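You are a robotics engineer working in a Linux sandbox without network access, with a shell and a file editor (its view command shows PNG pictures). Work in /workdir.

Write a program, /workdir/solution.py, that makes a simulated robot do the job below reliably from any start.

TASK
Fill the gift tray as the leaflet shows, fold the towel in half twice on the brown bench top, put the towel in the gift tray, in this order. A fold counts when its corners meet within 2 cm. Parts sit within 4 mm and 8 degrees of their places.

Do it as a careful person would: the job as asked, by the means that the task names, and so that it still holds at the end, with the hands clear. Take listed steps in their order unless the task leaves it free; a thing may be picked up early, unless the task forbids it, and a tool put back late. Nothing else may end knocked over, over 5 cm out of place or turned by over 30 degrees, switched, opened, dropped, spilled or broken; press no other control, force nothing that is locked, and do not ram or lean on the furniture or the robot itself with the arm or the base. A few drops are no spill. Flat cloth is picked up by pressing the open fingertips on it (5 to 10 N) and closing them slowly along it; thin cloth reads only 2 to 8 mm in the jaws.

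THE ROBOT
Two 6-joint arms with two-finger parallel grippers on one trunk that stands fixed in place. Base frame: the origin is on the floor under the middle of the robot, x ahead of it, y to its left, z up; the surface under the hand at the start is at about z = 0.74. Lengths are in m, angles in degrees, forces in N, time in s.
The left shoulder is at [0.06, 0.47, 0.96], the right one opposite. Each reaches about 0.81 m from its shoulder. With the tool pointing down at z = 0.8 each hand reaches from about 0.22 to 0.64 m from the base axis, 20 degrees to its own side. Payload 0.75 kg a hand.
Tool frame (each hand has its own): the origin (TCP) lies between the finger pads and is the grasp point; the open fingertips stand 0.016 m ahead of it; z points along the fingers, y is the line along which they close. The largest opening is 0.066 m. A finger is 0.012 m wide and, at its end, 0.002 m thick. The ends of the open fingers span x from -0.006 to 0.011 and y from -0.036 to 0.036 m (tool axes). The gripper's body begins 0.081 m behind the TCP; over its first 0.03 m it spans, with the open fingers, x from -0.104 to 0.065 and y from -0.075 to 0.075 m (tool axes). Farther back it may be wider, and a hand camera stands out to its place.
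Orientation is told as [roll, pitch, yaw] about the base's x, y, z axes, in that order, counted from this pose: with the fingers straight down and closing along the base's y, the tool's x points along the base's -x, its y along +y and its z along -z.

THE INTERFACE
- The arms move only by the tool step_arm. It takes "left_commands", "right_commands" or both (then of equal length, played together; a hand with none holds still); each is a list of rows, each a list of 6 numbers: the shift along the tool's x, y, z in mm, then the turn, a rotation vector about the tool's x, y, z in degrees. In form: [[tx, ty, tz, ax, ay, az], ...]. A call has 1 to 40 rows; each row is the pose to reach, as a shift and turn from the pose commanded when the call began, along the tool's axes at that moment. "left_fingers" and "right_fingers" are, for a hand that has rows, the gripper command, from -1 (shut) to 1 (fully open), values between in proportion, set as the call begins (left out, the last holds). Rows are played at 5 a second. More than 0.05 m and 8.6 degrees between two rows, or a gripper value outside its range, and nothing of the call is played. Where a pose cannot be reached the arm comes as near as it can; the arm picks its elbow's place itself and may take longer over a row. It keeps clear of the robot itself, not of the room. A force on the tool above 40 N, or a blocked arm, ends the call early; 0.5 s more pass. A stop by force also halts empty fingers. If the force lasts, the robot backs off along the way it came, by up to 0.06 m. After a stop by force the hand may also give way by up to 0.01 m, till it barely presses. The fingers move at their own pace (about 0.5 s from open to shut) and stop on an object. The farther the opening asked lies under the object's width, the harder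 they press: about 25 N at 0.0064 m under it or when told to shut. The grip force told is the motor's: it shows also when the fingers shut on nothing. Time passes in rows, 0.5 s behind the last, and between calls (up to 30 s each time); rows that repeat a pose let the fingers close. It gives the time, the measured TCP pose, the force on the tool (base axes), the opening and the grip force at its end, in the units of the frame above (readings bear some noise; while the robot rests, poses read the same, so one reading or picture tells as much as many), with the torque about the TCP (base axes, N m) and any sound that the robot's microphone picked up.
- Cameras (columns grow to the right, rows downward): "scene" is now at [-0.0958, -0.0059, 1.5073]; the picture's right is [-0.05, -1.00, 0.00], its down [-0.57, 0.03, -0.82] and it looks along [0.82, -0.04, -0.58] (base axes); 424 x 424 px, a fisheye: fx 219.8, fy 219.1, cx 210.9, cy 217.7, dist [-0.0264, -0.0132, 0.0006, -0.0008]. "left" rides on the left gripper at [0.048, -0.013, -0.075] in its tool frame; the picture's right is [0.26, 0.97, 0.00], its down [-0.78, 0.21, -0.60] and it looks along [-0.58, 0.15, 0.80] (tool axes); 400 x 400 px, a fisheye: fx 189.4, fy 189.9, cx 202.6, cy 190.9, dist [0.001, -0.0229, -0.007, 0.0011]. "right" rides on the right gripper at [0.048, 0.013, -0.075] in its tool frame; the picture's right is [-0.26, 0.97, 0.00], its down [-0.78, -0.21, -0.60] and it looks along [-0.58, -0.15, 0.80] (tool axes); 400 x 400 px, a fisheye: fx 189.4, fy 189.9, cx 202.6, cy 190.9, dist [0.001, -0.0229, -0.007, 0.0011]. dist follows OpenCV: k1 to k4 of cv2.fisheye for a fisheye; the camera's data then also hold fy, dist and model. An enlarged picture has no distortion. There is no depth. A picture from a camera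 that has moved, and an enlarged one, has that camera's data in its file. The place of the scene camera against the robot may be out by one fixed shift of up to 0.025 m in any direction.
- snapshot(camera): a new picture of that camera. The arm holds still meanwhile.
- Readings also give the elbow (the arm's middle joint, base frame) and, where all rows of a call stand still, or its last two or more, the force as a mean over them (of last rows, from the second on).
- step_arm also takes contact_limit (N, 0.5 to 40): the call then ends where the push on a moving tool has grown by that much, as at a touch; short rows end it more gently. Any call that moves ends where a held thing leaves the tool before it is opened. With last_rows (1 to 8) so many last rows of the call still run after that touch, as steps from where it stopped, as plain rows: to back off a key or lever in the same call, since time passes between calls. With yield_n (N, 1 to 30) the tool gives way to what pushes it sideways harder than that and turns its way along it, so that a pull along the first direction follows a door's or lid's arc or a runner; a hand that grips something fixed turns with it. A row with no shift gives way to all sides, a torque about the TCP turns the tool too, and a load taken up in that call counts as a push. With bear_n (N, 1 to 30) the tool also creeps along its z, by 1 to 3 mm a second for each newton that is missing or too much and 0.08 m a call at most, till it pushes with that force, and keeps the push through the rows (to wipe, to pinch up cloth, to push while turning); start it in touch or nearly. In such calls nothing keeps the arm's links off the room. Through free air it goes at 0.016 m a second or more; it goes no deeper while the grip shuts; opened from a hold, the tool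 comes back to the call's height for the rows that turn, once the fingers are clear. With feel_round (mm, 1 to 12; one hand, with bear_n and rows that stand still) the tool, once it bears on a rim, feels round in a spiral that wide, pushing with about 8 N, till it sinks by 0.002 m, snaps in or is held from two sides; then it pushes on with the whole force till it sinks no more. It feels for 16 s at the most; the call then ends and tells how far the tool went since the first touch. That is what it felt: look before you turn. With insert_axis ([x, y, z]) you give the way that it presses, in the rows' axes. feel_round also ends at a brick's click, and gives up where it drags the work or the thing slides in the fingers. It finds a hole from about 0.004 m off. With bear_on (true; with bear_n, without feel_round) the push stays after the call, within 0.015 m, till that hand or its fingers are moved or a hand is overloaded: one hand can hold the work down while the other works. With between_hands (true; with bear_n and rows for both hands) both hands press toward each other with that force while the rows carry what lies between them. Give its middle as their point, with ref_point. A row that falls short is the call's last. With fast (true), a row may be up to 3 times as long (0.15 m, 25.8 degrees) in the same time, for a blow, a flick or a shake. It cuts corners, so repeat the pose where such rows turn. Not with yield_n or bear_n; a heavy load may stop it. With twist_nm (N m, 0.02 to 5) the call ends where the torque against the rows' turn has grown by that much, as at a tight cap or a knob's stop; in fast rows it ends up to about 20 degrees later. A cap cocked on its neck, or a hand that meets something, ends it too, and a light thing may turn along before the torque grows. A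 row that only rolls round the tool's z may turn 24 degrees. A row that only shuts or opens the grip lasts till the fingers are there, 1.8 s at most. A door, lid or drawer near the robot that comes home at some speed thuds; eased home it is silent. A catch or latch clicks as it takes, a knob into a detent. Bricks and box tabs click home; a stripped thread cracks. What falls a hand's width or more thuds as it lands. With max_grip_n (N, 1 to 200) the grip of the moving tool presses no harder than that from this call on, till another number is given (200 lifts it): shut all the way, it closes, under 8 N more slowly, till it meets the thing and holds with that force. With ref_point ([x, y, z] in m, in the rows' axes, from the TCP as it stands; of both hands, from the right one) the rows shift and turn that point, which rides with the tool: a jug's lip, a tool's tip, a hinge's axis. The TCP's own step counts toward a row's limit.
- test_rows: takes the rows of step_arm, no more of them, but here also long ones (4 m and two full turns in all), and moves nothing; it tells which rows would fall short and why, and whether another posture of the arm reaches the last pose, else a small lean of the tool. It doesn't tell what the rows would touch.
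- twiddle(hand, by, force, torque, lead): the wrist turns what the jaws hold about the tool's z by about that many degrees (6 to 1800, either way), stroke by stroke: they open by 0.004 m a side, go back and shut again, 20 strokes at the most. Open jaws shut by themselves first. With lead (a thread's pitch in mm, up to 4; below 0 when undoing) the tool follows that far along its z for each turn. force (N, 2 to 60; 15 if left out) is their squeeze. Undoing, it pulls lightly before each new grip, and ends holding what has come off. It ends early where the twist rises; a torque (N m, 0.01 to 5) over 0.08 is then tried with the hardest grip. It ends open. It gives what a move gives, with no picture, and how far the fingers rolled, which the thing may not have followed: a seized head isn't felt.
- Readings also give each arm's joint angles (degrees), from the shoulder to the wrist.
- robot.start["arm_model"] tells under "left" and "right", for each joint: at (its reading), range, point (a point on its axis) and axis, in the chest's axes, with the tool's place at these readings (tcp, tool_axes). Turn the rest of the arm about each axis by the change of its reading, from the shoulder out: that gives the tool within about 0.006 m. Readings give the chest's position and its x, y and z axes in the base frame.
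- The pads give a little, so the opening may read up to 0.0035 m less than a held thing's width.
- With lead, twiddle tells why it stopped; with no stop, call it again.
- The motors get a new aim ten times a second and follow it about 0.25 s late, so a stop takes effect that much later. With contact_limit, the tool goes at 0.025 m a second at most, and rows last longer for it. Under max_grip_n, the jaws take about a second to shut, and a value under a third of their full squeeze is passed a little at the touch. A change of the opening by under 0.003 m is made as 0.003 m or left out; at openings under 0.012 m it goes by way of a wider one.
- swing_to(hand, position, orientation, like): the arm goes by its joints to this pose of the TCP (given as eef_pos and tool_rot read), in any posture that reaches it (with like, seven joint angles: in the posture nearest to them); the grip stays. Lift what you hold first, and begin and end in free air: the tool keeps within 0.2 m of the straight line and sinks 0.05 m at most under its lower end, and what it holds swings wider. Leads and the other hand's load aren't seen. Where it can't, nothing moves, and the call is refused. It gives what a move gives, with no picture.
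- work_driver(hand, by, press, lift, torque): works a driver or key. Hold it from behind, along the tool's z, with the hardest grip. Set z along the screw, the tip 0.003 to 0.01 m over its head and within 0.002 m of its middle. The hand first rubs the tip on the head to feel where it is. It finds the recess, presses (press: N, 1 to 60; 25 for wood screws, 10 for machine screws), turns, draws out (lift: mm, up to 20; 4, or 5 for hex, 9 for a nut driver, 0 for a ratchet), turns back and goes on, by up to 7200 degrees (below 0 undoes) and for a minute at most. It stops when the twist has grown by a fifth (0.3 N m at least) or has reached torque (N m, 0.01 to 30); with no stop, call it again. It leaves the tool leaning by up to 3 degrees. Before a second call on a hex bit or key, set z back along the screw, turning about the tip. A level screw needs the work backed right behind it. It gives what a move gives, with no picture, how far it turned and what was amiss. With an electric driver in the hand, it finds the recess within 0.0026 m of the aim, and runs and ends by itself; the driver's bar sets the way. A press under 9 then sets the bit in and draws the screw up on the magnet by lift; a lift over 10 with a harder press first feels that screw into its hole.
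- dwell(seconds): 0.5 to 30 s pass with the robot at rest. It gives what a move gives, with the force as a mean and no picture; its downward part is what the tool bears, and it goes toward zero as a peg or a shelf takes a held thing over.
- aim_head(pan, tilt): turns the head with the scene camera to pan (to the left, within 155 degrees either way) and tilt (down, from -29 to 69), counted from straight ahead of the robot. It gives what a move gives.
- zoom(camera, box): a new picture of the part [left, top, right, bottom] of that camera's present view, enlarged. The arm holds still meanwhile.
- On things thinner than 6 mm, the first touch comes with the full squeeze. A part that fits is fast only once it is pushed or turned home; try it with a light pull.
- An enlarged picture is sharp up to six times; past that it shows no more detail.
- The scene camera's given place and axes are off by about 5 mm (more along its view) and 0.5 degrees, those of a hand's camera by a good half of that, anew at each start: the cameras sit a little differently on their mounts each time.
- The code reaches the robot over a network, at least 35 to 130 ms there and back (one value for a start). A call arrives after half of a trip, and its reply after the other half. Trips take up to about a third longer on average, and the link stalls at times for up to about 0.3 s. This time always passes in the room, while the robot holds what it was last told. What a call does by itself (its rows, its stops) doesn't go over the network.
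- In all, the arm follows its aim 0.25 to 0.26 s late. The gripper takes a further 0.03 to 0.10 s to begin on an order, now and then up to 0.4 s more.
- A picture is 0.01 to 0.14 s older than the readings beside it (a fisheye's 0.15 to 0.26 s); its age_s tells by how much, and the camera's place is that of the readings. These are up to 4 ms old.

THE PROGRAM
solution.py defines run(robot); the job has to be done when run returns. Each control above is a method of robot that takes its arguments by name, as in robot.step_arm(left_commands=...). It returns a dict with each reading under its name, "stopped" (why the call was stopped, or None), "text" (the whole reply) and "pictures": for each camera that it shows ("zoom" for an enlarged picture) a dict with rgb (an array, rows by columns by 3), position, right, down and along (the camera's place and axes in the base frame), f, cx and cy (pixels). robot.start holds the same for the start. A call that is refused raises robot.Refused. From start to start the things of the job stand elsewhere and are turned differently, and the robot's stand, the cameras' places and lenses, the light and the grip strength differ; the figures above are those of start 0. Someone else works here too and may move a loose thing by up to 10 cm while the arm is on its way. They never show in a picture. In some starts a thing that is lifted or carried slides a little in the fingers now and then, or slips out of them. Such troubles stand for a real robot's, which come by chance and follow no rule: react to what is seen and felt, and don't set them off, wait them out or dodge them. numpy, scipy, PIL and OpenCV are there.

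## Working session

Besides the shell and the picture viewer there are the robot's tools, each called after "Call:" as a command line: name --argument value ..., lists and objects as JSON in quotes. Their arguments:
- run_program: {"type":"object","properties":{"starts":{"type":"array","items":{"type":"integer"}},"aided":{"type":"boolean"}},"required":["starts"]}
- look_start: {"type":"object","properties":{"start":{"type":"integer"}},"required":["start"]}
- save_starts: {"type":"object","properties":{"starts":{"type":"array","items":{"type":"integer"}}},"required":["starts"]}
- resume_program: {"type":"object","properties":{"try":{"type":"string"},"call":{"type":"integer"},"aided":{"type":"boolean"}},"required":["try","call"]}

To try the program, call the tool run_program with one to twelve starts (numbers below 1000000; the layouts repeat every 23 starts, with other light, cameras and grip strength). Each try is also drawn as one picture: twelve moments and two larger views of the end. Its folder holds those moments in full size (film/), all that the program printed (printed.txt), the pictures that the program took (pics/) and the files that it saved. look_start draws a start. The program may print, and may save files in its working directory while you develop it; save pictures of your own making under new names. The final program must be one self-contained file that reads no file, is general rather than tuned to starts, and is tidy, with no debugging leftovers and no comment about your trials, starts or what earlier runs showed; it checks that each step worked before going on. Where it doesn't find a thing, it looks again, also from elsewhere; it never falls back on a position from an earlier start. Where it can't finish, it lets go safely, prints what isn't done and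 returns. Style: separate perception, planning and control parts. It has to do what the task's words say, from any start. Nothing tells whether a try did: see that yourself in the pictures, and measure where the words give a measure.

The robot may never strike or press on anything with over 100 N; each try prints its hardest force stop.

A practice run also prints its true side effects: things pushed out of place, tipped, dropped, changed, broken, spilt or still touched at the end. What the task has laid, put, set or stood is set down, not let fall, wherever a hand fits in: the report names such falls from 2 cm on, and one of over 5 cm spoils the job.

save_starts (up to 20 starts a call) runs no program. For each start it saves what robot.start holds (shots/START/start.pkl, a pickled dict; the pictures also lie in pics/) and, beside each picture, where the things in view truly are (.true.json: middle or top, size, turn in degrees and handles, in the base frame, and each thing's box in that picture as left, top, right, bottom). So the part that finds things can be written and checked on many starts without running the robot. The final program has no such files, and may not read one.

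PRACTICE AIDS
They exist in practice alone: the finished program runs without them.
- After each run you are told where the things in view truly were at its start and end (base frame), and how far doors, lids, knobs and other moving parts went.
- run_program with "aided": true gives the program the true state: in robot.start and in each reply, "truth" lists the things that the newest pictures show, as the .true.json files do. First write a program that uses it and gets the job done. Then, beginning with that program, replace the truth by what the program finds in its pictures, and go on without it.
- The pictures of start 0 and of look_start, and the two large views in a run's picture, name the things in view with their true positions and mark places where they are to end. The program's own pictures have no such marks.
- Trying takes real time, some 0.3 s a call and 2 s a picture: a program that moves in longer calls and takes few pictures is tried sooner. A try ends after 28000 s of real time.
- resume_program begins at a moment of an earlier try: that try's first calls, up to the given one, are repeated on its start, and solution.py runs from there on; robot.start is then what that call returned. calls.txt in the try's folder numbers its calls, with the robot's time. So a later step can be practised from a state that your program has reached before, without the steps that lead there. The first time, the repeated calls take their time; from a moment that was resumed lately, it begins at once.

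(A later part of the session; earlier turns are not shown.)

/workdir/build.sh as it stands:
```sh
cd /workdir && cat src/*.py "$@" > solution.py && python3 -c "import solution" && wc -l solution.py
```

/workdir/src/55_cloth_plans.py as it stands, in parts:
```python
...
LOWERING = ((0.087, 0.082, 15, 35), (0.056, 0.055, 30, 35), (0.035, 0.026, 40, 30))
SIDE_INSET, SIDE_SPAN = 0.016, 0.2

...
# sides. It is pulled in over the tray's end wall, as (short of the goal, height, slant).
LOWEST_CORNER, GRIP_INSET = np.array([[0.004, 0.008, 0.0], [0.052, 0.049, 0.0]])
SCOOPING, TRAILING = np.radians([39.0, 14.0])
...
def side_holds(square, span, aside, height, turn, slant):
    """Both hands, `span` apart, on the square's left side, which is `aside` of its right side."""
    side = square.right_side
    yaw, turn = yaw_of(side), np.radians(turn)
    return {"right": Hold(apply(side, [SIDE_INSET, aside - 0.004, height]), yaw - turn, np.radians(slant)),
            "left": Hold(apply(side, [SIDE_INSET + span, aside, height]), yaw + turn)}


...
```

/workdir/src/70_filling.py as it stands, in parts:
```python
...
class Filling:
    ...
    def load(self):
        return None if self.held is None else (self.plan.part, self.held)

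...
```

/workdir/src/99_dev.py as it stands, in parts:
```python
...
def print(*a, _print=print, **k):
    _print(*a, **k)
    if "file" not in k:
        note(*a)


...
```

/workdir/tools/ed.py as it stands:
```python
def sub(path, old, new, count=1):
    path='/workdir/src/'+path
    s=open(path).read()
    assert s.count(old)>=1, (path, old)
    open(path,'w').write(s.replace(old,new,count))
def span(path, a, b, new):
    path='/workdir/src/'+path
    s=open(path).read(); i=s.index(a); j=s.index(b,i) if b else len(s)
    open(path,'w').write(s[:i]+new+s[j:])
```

```bash
cd /workdir && python3 - <<'EOF'
import pickle,numpy as np
L=pickle.load(open('runs/099_start136/log.pkl','rb')); last=None
for i,(n,kw,r) in enumerate(L):
    for t in r.get('truth') or []:
        if t['name']=='gift tray' and 'centre' in t:
            c=np.array(t['centre'][:2])
            if last is None or np.linalg.norm(c-last)>0.002: print(i,r.get('time_s'),n,c,t['yaw']); last=c
L=pickle.load(open('runs/099_start115/log.pkl','rb'))
for i in range(338,343):
    n,kw,r=L[i]; print(i,n,{k:v for k,v in kw.items() if 'commands' not in k},np.round(kw.get('right_commands',[[0]])[-1],1),r.get('right_force'),r.get('right_eef_pos'),r.get('right_width'))
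EOF
grep -n "STAT\|SHAPE" runs/099_start136/notes.txt | cut -c1-150
```

```text
0 0.0 start [ 0.441 -0.224] 79.0
145 301.5 step_arm [ 0.439 -0.224] 79.0
177 356.4 step_arm [ 0.441 -0.224] 79.0
343 647.8 step_arm [ 0.439 -0.233] 80.0
344 649.2 step_arm [ 0.437 -0.243] 82.0
338 step_arm {} [ 3.1  3.8 17.7 -0.1 -0.  -0.1] [-0.7, -1.7, 4.1] [0.3022, 0.0381, 0.7888] 0.0614
339 step_arm {} [ 1.9  3.8 17.5  0.  -0.2 -0.2] [-0.5, -2.4, 4.2] [0.3021, 0.038, 0.7693] 0.0614
340 step_arm {'bear_n': 6.5, 'insert_axis': [0.20235838081242535, 0.11011804808994426, 0.9731007662106911], 'right_fingers': 0.8787878787878787} [0. 0. 0. 0. 0. 0.] [-5.6, -11.5, 15.0] [0.3027, 0.0392, 0.761] 0.0622
341 step_arm {'bear_n': 5.5, 'insert_axis': [0.20417615324769475, 0.11724905256744511, 0.971887214710128], 'right_fingers': 0.30303030303030276} [ 0.9 -9.2  2.4  0.2  0.  -0. ] [-2.1, -3.3, 0.0] [0.3022, 0.0399, 0.7605] 0.0522
342 step_arm {} [ -41.3  -34.4 -195.4    2.3   -1.3    0.7] [1.1, 3.2, -6.0] [0.3026, 0.0414, 0.9495] 0.0518
267:[299 548s] SHAPE 0 0.0493 (array([348.5, 521.3, 281.1, 282.3, 531.1, 246.8, 521.9, 480.7]), array([248.4, 252.6, 234.1, 178.1]), -10)
301:[342 646s] STAT land1 16 c2 [358, -75, 3] c1 [0, 254, 3] c3 [21, 3, 22] c4 [27, 228, 29] tips [[32, 229, 20], [19, 5, 19]] [0.0022, 0.0031] gaps [
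304:[348 660s] SHAPE 1 0.0658 (array([282.2, 168.6, 356. , -92.7, 586.9, -16.5, 526.7, 237.1]), array([271.6, 243.1, 260.6, 253.9]), 17)
305:[349 660s] STAT square 17 c2 [358, -75, 3] c1 [3, 254, 3] c3 [-1, -12, 5] c4 [8, 239, 16] tips [] [0.0331, 0.0329] gaps [16, 12, 254, 252, 266, 23
316:[363 710s] SHAPE 1 0.0657 (array([268.4, 107.6, 518. ,  -8.8, 607.6, 214.2, 372.2, 334.1]), array([275.4, 240.3, 264.2, 249.1]), 67)
317:[364 710s] STAT square 67 c2 [506, 2, 3] c1 [8, 256, 3] c3 [-2, -12, 5] c4 [9, 240, 15] tips [] [0.0122, 0.012] gaps [16, 12, 256, 252, 268, 240]
333:[389 762s] STAT nipped 67 c2 [498, 14, 3] c1 [30, 221, 10] c3 [-1, -12, 5] c4 [18, 214, 22] tips [[220, 226, 14], [28, 216, 10]] [0.0042, 0.0042] 
339:[395 771s] STAT raised 73 c2 [535, 4, 3] c1 [12, 148, 96] c3 [0, -11, 5] c4 [-2, 144, 109] tips [[196, 133, 94], [6, 147, 95]] [0.0042, 0.0038] ga
341:[397 778s] STAT land2 73 c2 [540, 3, 3] c1 [20, 20, 29] c3 [0, -11, 5] c4 [4, 25, 43] tips [[200, 51, 25], [13, 23, 26]] [0.0042, 0.0038] gaps [17
343:[401 785s] STAT free 73 c2 [539, 3, 3] c1 [8, 5, 26] c3 [1, -12, 5] c4 [-10, -3, 19] tips [[203, 50, 23], [2, 10, 111]] [0.0042, 0.0328] gaps [19,
348:[411 811s] SHAPE 2 0.0345 (array([404.5,  18.7, 544. , -13.9, 585.5, 235.2, 449.3, 257.6]), array([143.2, 252.5, 138. , 243.1]), 80)
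349:[412 811s] STAT packet 80 c2 [539, 2, 3] c1 [-13, 14, 22] c3 [-1, -12, 5] c4 [-9, -1, 19] tips [] [0.0331, 0.0118] gaps [15, 12, 19, 14, 29, 9]
361:[431 846s] STAT scooped 80 c2 [521, 43, 14] c1 [-25, 3, 41] c3 [4, -7, 16] c4 [-8, 0, 29] tips [[6, -2, 15]] [0.0331, 0.0105] gaps [17, 9, 25, 14,
363:[433 850s] STAT lifted 80 c2 [517, 72, 131] c1 [-28, -1, 154] c3 [5, -8, 132] c4 [-10, -3, 143] tips [[5, -3, 131]] [0.0331, 0.0103] gaps [19, 9, 
366:[437 868s] STAT carried 172 c2 [220, -233, 264] c1 [18, 7, 296] c3 [4, -9, 262] c4 [11, 2, 277] tips [] [0.0331, 0.0097] gaps [9, 10, 19, 13, 21, 
368:[440 878s] STAT land3 172 c2 [524, -197, 22] c1 [4, -6, 59] c3 [6, -8, 19] c4 [5, -3, 38] tips [[6, -1, 20]] [0.0331, 0.0097] gaps [2, 10, 7, 5, 4
370:[444 884s] STAT in 172 c2 [556, -183, 7] c1 [-17, 6, 23] c3 [10, -19, 8] c4 [-9, -6, 9] tips [[31, 14, 100]] [0.0331, 0.0331] gaps [14, 21, 18, 23
380:[457 915s] SHAPE 2 0.0354 (array([ 597.5, -271.7,  592.8, -135.5,  320.6, -154.5,  339.1, -288.6]), array([136.3, 272.8, 135.4, 258.9]), -176)
381:[458 915s] STAT end 172 c2 [566, -149, 7] c1 [-17, 4, 26] c3 [8, -6, 7] c4 [-10, -6, 15] tips [] [0.0331, 0.0121] gaps [12, 10, 17, 18, 26, 12]
```

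```bash
cd /workdir && cat src/60_control.py
```

```text
# ======================================================================================
# Control: soft arms with friction
# ======================================================================================

class Setback(Exception):
    """A step did not work out."""


class Slip(Setback):
    """What a hand held has left it."""


class Defeat(Exception):
    """The job cannot be finished."""


def read_pose(readings, hand):
    turn = Rotation.from_euler("xyz", readings[f"{hand}_tool_rot"], degrees=True)
    return frame(readings[f"{hand}_eef_pos"], turn.as_matrix() @ TOOL_DOWN)


class Arms:
    """Moves the arms. Their commands run ahead by what gravity and friction will take back."""

    SLACK = np.radians([0.12, 0.72, 0.33, 0.14, 0.18, 0.12])
    MOST_BIAS = np.radians([0.4, 0.8, 0.7, 0.7, 0.7, 0.7])
    CALL_ROWS, LONGEST_STEP, WIDEST_TURN = 40, 0.047, np.radians(8.2)

    def __init__(self, robot, calibration):
        self.robot, self.calibration = robot, calibration
        self.readings = robot.start
        self.lead, self.bias = ({hand: np.zeros(6) for hand in HANDS} for _ in range(2))
        self.command = {hand: self.joints(hand) - self.sag(hand, self.joints(hand)) for hand in HANDS}
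        self.drag = 0.0

    def joints(self, hand):
        return CHAINS[hand].backward(read_pose(self.readings, hand))

    def tool(self, hand):
        return self.calibration.tool(hand, self.joints(hand))

    def opening(self, hand):
        return self.readings[f"{hand}_width"]

    def push(self, hand):
        """The upward force on the tool; the joints' friction shows in it too."""
        return self.readings[f"{hand}_force"][2]

    @staticmethod
    def sag(hand, joints):
        """How far the arm's own weight bends each joint."""
        chain = CHAINS[hand]
        elbow, wrist, tool = chain.links(joints)
        levers = (np.diff([chain.shoulder, elbow, wrist, apply(tool, [0.0, 0.0, -0.1])], axis=0)
                  @ heading(chain.sign * joints[0]))
        return np.radians([0.0, levers @ [2.4, 1.55, 0.8], levers @ [0.0, 1.75, 1.0], 0.0,
                           0.8 * levers[2], 0.0])

    def _learn(self, hand):
        """Splits how far the command leads an arm at rest into friction and a lasting bias."""
        joints = self.joints(hand)
        ahead = self.command[hand] + self.sag(hand, joints) - joints
        self.lead[hand] = np.clip(ahead - self.bias[hand], -self.SLACK, self.SLACK)
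        self.bias[hand] = np.clip(ahead - self.lead[hand], -self.MOST_BIAS, self.MOST_BIAS)

    def _aims(self, hand, path):
        aims, before = [], self.joints(hand)
        for joints in path:
            self.lead[hand] = np.clip(self.lead[hand] + 8 * (joints - before), -self.SLACK, self.SLACK)
            self.bias[hand] *= np.exp(-np.abs(joints - before).max() / 0.4)
            aims.append(joints - self.sag(hand, joints) + self.lead[hand] + self.bias[hand])
            before = joints
        return aims

    def swing(self, hand, pose):
        """Swings an arm to a pose in free air. From then on its command is known exactly."""
        joints = self.calibration.joints(hand, pose)
        aim = joints - self.sag(hand, joints)
        tool = CHAINS[hand].forward(aim)
        turn = Rotation.from_matrix(tool[:3, :3] @ TOOL_DOWN).as_euler("xyz", degrees=True)
        try:
            self.readings = self.robot.swing_to(hand=hand, position=tool[:3, 3].tolist(),
                                                orientation=turn.tolist(),
                                                like=list(self.readings[f"{hand}_joint angles"]))
        except self.robot.Refused:
            return
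        self.command[hand] = self.joints(hand) if self.readings["stopped"] else aim
        self._learn(hand)

    def _in_short_steps(self, aims):
        """The aims of each hand, with more put between where a step is too long."""
        ways = {hand: np.array([self.command[hand], *aims[hand]]) for hand in aims}
        steps = np.array([[difference(b, a) for a, b in itertools.pairwise(
            map(CHAINS[hand].forward, way))] for hand, way in ways.items()])
        counts = np.ceil(np.maximum(np.linalg.norm(steps[..., :3], axis=2) / self.LONGEST_STEP,
                                    np.linalg.norm(steps[..., 3:], axis=2) / self.WIDEST_TURN)
                         .max(0) + 1e-9).astype(int)
        return {hand: [a + (b - a) * share / count
                       for (a, b), count in zip(itertools.pairwise(way), counts)
                       for share in range(1, count + 1)] for hand, way in ways.items()}

    def _play(self, aims, openings, **options):
        aims = self._in_short_steps(aims)
        for hand, opening in openings.items():
            options[f"{hand}_fingers"] = float(np.clip(2 * opening / FULL_OPENING - 1, -1, 1))
        for at in range(0, len(next(iter(aims.values()))), self.CALL_ROWS):
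            for hand, way in aims.items():
                origin = inverse(CHAINS[hand].forward(self.command[hand]))
                rows = [origin @ CHAINS[hand].forward(aim) for aim in way[at:at + self.CALL_ROWS]]
                options[f"{hand}_commands"] = [
                    np.r_[1000 * row[:3, 3], np.degrees(rotation_vector(row[:3, :3]))].tolist()
                    for row in rows]
            try:
                self.readings = self.robot.step_arm(**options)
            except self.robot.Refused as refusal:
                raise Setback(f"a move was refused: {refusal}") from None
            trouble = self.readings["stopped"] or (
                "did not get there" if "out of reach" in self.readings["text"] else None)
            for hand, way in aims.items():
                self.command[hand] = (self.joints(hand) if trouble or "bear_n" in options
                                      else way[:at + self.CALL_ROWS][-1])
            if trouble:
                raise (Slip if "left the tool" in trouble else Setback)(f"the arm {trouble}")

    def follow(self, paths, openings=None, touching=False, **options):
        """Takes each hand along its rows of joint angles, at the same time, and lets it settle."""
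        swift = any(np.abs(path[-1] - [self.joints(hand), *path][-4:][0]).max() > 0.05
                    for hand, path in paths.items())
        length = max(map(len, paths.values())) + (3 if swift else 1)
        self._play({hand: self._aims(hand, [*path, *path[-1:] * (length - len(path))])
                    for hand, path in paths.items()}, openings or {}, **options)
        if not touching:
            for hand in paths:
                self._learn(hand)

    def trace(self, paths, openings=None, touching=False, **options):
        """Takes each hand along its rows of tool poses, at the same time."""
        self.follow({hand: [self.calibration.joints(hand, pose) for pose in path]
                     for hand, path in paths.items()}, openings, touching, **options)

    def press(self, hand, opening, force, pose=None, **options):
        """Bears down on what lies under the tool and sets its opening; it may slide to a pose.

        The command then lies beyond the tool by an unknown way, so the rows are plain steps.
        """
        rows = [] if pose is None else [self.calibration.joints(hand, each)
                                        for each in pose_line(self.tool(hand), pose, 0.005)]
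        rows = rows or [self.command[hand]]
        self._play({hand: rows + rows[-1:] * max(4, 7 - len(rows))}, {hand: opening}, bear_n=force,
                   insert_axis=(self.tool(hand)[:3, :3].T @ -UP).tolist(), **options)

    def line(self, hand, pose, step=ROW_STEP, touching=False):
        self.trace({hand: pose_line(self.tool(hand), pose, step)}, touching=touching)

    def miss(self, hand, pose):
        """How far the tool is from a pose, a turn counting by its effect 5 cm away."""
        return float(np.linalg.norm(difference(pose, self.tool(hand)) * np.repeat([1.0, 0.05], 3)))

    def sink(self, hand, pose, heights, tolerance=0.0):
        """Lowers the tool toward a pose by slow steps, till it is within `tolerance` of above it.

        Steps that keep going down turn few joints back, so friction spoils them least.
        """
        self.drag = 0.0
        for height in heights:
            goal = shifted(pose, height * UP)
            self.line(hand, goal, max(0.002, 0.2 * self.miss(hand, goal)))
            self.drag = max(self.drag, self.push(hand))
            note("  sink", height, 1000 * difference(self.tool(hand), goal))
            if np.linalg.norm((goal - self.tool(hand))[:2, 3]) < tolerance:
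                break

    def feel_down(self, hand, pose, heights):
        """Goes on from `sink` by short steps till something bears the tool; returns its height."""
        for height in heights:
            self.line(hand, shifted(pose, height * UP), 0.003, touching=True)
            reached = (self.tool(hand) - pose)[2, 3]
            note("  feel", height, 1000 * difference(self.tool(hand), pose), self.push(hand), self.drag)
            if self.push(hand) > self.drag + 4.5 or reached > height + 0.006:
                break
        return reached

    def settle(self):
        """Lets the arms come to rest; a picture shows them as they were a moment before."""
        self.readings = self.robot.dwell(seconds=0.5)

    def grip(self, openings, rows=3, **options):
        """Sets the openings of the hands while the arms stand still."""
        self._play({hand: [self.command[hand]] * rows for hand in openings}, openings, **options)
```

```bash
cd /workdir && python3 - <<'EOF'
exec(open('tools/ed.py').read())
sub('55_cloth_plans.py','SIDE_INSET, SIDE_SPAN = 0.016, 0.2','SIDE_INSET, SIDE_SPAN = 0.019, 0.2')
sub('55_cloth_plans.py','[SIDE_INSET, aside - 0.004, height]','[SIDE_INSET, aside - 0.008, height]')
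sub('55_cloth_plans.py','np.array([[0.004, 0.008, 0.0], [0.052','np.array([[0.003, 0.008, 0.0], [0.052')
EOF
sh build.sh; cat src/70_filling.py
```

```text
3205 solution.py


# ======================================================================================
# The job: surveying the bench and filling the tray
# ======================================================================================

def persist(work, recover, patience):
    """Does the work; after each setback, up to `patience` times, it recovers and goes on."""
    for attempt in range(patience + 1):
        try:
            if attempt:
                recover()
            return work()
        except Setback as setback:
            print(f"Setback: {setback}.")
            reason = str(setback)
    raise Defeat(reason)


class Workplace:
    """The robot at its bench: finds its bearings and moves its arms about safely."""

    HEAD = {"pan": 0.0, "tilt": 50.0}

    def __init__(self, robot):
        self.robot = robot
        self.calibration = Calibration({
            hand: inverse(read_pose(robot.start, hand)) @ reported_pose(robot.start["pictures"][hand])
            for hand in HANDS})
        self.room = Room(self.calibration)
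        self.arms = Arms(robot, self.calibration)
        self.eyes = Eyes(robot, self.arms, self.room)

    def room_for(self, hand):
        """The room as one hand finds it while the other stands still."""
        other, = set(HANDS) - {hand}
        return self.room.beside(other, self.arms.joints(other))

    def route(self, hand, pose, opening=None, load=None):
        """Rows to a tool pose. `load` is a part and its pose in the tool's frame."""
        shape = gripper_points(round(max(opening or 0.0, self.arms.opening(hand)), 3))
        if load:
            shape = np.vstack([shape, scattered(apply(load[1], load[0].cloud[::5]), 0.012)])
        rows = plan_travel(self.room_for(hand), hand, self.arms.joints(hand),
                           self.calibration.joints(hand, pose), shape, load[:1] if load else ())
        if rows is None:
            raise Setback(f"there is no clear way for the {hand} hand")
        return rows

    def travel(self, hand, pose, opening=None, load=None):
        self.arms.follow({hand: self.route(hand, pose, opening, load)},
                         {} if opening is None else {hand: opening})

    def back_off(self, *hands):
        """Lifts the hands that are low down, as far as they can go straight up."""
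        for hand in hands:
            tool = self.arms.tool(hand)
            poses = (shifted(tool, lift * UP) for lift in np.arange(BENCH_Z + 0.2 - tool[2, 3], 0.01, -0.02))
            pose = next((pose for pose in poses if self.room.reach(hand, pose) > 0.0), None)
            if pose is not None:
                with contextlib.suppress(Setback):
                    self.arms.line(hand, pose, 0.015)

    def parking(self, hand, load):
        """Where a hand waits; with a load, it keeps its slant."""
        if load is None:
            return PARKED[hand]
        axes = self.arms.tool(hand)[:3, :3]
        poses = [frame(PARKED[hand][:3, 3] + [0.1, 0.0, -0.06], about_z(turn) @ axes)
                 for turn in np.radians(np.arange(0, 360, 15))]
        return max(poses, key=lambda pose: self.room.reach(hand, pose))

    def park(self, *hands):
        """Takes the hands out of the scene camera's way."""
        paths = {hand: self.route(hand, PARKED[hand]) for hand in hands
                 if self.arms.miss(hand, PARKED[hand]) > 0.03}
        if paths:
            self.arms.follow(paths)

    def survey(self):
        """Finds the tray, the leaflet and the parts, and calibrates the arms on the tray."""
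        for hand in HANDS:
            self.arms.swing(hand, PARKED[hand])
        self.park(*HANDS)
        self.robot.aim_head(**self.HEAD)
        for _ in range(3):
            view, fit = self.eyes.find_tray()
            self.calibration.restart(self.room.poses[TRAY])
            self.calibration.add("scene", view, fit)
            self.find_things(PARTS)
            counts = [self.show_tray_to(hand) for hand in ("right", "left")]
            self.eyes.find_tray()
            moved = difference(self.room.poses[TRAY], self.calibration.tray)
            note("survey", counts, moved * 1000)
            if counts[0] >= 3 and counts[1] >= 2 and np.linalg.norm(moved[[0, 1, 5]] * [1, 1, 0.2]) < 0.005:
                self.find_things(PARTS)
                return
        raise Setback("the cameras do not agree on where the gift tray is")

    def show_tray_to(self, hand):
        """Calibrates an arm by views of the tray. Returns how many of them were of use."""
        count = 0
        self.room.put_tray(self.calibration.tray)
        for pose in plan_tray_views(self.room, hand, self.calibration.tray):
            self.travel(hand, pose, FULL_OPENING)
            view = self.eyes.past_parts(self.eyes.glance(hand))
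            fit = sight_tray([view], self.calibration.tray, 0.012, 0.03 if count else 0.06)
            note("sight", hand, fit and (fit.matched, fit.expected, fit.values * 1000))
            if fit is not None:
                self.calibration.add(hand, view, fit)
                count += 1
        self.park(hand)
        return count

    def find_things(self, parts):
        """Finds the leaflet and these parts with the scene camera. Returns the parts not found."""
        view = self.eyes.glance("scene")
        self.room.bench_edge, leaflet = spot_bench_edge(view), spot_leaflet(view)
        if leaflet is not None:
            self.room.poses[LEAFLET] = leaflet
        spots = self.eyes.bench_spots(0.004)
        for x, y in ((0.48, -0.06), (0.42, 0.25), (0.40, -0.42), (0.65, 0.0)):
            if parts:
                middle = np.array([x, y, BENCH_Z])
                view = self.eyes.close_up("scene", middle + box_corners([-0.24, -0.23, 0], [0.24, 0.23, 0.08]))
                parts = self.eyes.find_parts(view, parts,
                                             spots[np.abs(spots - middle).max(1) < 0.28])
        return parts


class Filling:
    """Puts the parts in their pockets, in the leaflet's order."""

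    DEPTH = TRAY.POCKET_TOP - TRAY.FLOOR

    def __init__(self, place):
        self.place, self.room, self.arms, self.eyes = place, place.room, place.arms, place.eyes
        self.plan = self.held = None

    @property
    def waiting(self):
        return [part for part in PARTS if part not in self.room.seated]

    def run(self):
        persist(self.work, self.recover, 10)

    def work(self):
        while self.waiting:
            if self.held is None:
                self.choose()
                self.take()
            if self.plan.final:
                self.insert()
                self.room.seat(self.plan.part)
            else:
                self.stand()

    def recover(self):
        """Backs off after a setback and finds out where everything is now."""
        if self.plan:
            hand = self.plan.hand
            self.place.back_off(hand)
            self.follow_slip()
            self.place.travel(hand, self.place.parking(hand, self.load), load=self.load)
        self.eyes.find_tray()
        view = self.eyes.close_up("scene", self.eyes.around(TRAY, 0.06))
        loose = [part for part in self.waiting if self.held is None or part is not self.plan.part]
        for part in self.place.find_things(loose):
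            if not self.eyes.is_seated(view, part):
                raise Defeat(f"the {part.name} is not to be found")
            self.room.seat(part)
        if self.held is not None:
            plan = plan_delivery(self.room, self.plan, self.eyes.free_spots())
            if plan is None:
                raise Setback("there is no place to put down what the hand holds")
            self.plan = plan

    def follow_slip(self):
        """Finds out whether the part is still in the hand, and if it has slid, how far."""
        if self.held is None:
            return
        part, hand = self.plan.part, self.plan.hand
        self.held = slid(part, self.held, self.arms.opening(hand))
        if self.held is not None:
            with contextlib.suppress(Setback):
                self.measure_held(self.eyes.glance(hand), False)
            self.plan = dataclasses.replace(self.plan, grip=inverse(self.held))

    def put_down(self):
        """Stands what the hand still holds at a free spot."""
        if self.held is not None:
            self.plan = dataclasses.replace(self.plan, final=False)
            self.plan = plan_delivery(self.room, self.plan, self.eyes.free_spots()) or self.plan
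            self.stand()

    def undone(self):
        return [f"put the {part.name} in its pocket" for part in self.waiting]

    @property
    def load(self):
        return None if self.held is None else (self.plan.part, self.held)

    def holds(self):
        width = grip_width(self.plan.part, inverse(self.held))
        return abs(self.arms.opening(self.plan.hand) - width) < 0.009

    def choose(self):
        self.plan = plan_next(self.room, self.waiting, self.eyes.free_spots())
        if self.plan is None:
            raise Setback(f"the {self.waiting[0].name} is out of reach")
        note("PLAN", self.plan.part.name, self.plan.hand, self.plan.final, self.plan.cost, np.degrees(np.arccos(-self.plan.grip[2, 2])))
        self.place.park(*(hand for hand in HANDS if hand != self.plan.hand))

    def take(self):
        part, hand, grip = self.plan.part, self.plan.hand, self.plan.grip
        known = self.room.poses[part]
        rise = hover_height(part, known, known @ grip)
        self.place.travel(hand, shifted(known @ grip, rise * UP), open_for(part, grip, TAKING[0]))
        pose = self.eyes.follow_part(self.eyes.glance(hand), part)
        if pose is None:
            raise Setback(f"the {part.name} is not where it was")
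        check(part, pose)
        self.arms.sink(hand, pose @ grip, (rise - 0.015, 0.016, 0.006, 0.0))
        if self.arms.miss(hand, pose @ grip) > 0.005:
            self.arms.sink(hand, pose @ grip, (0.0,))
        if self.arms.miss(hand, pose @ grip) > 0.009:
            raise Setback(f"something is in the way to the {part.name}")
        self.arms.grip({hand: 0.0}, 5)
        tool = self.arms.tool(hand)
        self.held = gripped(part, inverse(pose) @ tool)
        note("width", self.arms.opening(hand), grip_width(part, inverse(self.held)))
        if not self.holds():
            self.held = None
            self.arms.grip({hand: open_for(part, grip, TAKING[0])})
            raise Setback(f"the jaws missed the {part.name}")
        del self.room.poses[part]
        self.arms.line(hand, shifted(tool, rise * UP), 0.015)
        self.measure_held(self.eyes.glance(hand), False)

    def measure_held(self, view, measured=True):
        part, hand = self.plan.part, self.plan.hand
        held = self.eyes.held_pose(view, hand, part, self.held, measured) if self.holds() else None
        if held is None:
            raise Setback(f"the {part.name} is not in the hand as it was")
        self.held = held
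        check(part, self.arms.tool(hand) @ held)

    def stand(self):
        part, hand, goal = self.plan.part, self.plan.hand, self.plan.goal
        self.place.travel(hand, shifted(goal, 0.045 * UP) @ inverse(self.held), load=self.load)
        self.measure_held(self.eyes.glance(hand))
        tool = goal @ inverse(self.held)
        self.arms.sink(hand, tool, (0.028, 0.016, 0.009))
        if self.arms.feel_down(hand, tool, (0.003, -0.002, -0.006, -0.010)) > 0.012:
            raise Setback(f"something is in the way of the {part.name}")
        self.release(goal, TAKING[0] / 2)
        if self.eyes.follow_part(self.eyes.glance(hand), part) is None:
            raise Setback(f"the {part.name} does not stand where it was put")
        check(part, self.room.poses[part])

    def release(self, pose, play):
        """Lets go of the part, which stands at `pose`, and lifts the hand."""
        part, hand, tool = self.plan.part, self.plan.hand, self.arms.tool(self.plan.hand)
        check_seat(part)
        self.arms.grip({hand: min(FULL_OPENING, self.arms.opening(hand) + 2 * play + 0.002)}, 4)
        self.held, self.room.poses[part] = None, pose
        self.arms.line(hand, shifted(tool, hover_height(part, pose, tool) * UP), 0.012)

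    def sight_pocket(self, pocket):
        """Looks at the held part and the tray. Returns the pose that the part is to have."""
        part, hand = self.plan.part, self.plan.hand
        view = self.eyes.glance(hand)
        self.measure_held(view)
        tray = self.eyes.follow_tray(view.without(placed(part, self.arms.tool(hand) @ self.held), 0.02))
        if tray is None:
            raise Setback("the gift tray is not where it was")
        return tray @ pocket

    def insert(self):
        part, hand, seat = self.plan.part, self.plan.hand, self.plan.goal
        pocket = inverse(self.room.poses[TRAY]) @ seat
        self.place.travel(hand, shifted(seat, 0.075 * UP) @ inverse(self.held), load=self.load)
        seat = self.sight_pocket(pocket)
        for _ in range(2):
            self.arms.sink(hand, seat @ inverse(self.held), self.DEPTH + np.array([0.03, 0.017]))
            tool = self.sight_pocket(pocket) @ inverse(self.held)
            self.arms.sink(hand, tool, self.DEPTH + np.array([0.010, 0.007, 0.005]), 0.001)
            check_seat(part)
            if self.arms.feel_down(hand, tool, (0.019, 0.013, 0.004, -0.002, -0.006, -0.010)) < 0.011:
                break
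        else:
            self.plan = dataclasses.replace(self.plan, final=False)
            raise Setback(f"the {part.name} meets the rim of its pocket")
        self.release(self.room.poses[TRAY] @ pocket, RELEASING[0])
        if self.eyes.is_seated(self.eyes.glance(hand), part) is False:
            raise Setback(f"the {part.name} does not sit in its pocket")
        check_seat(part)
```

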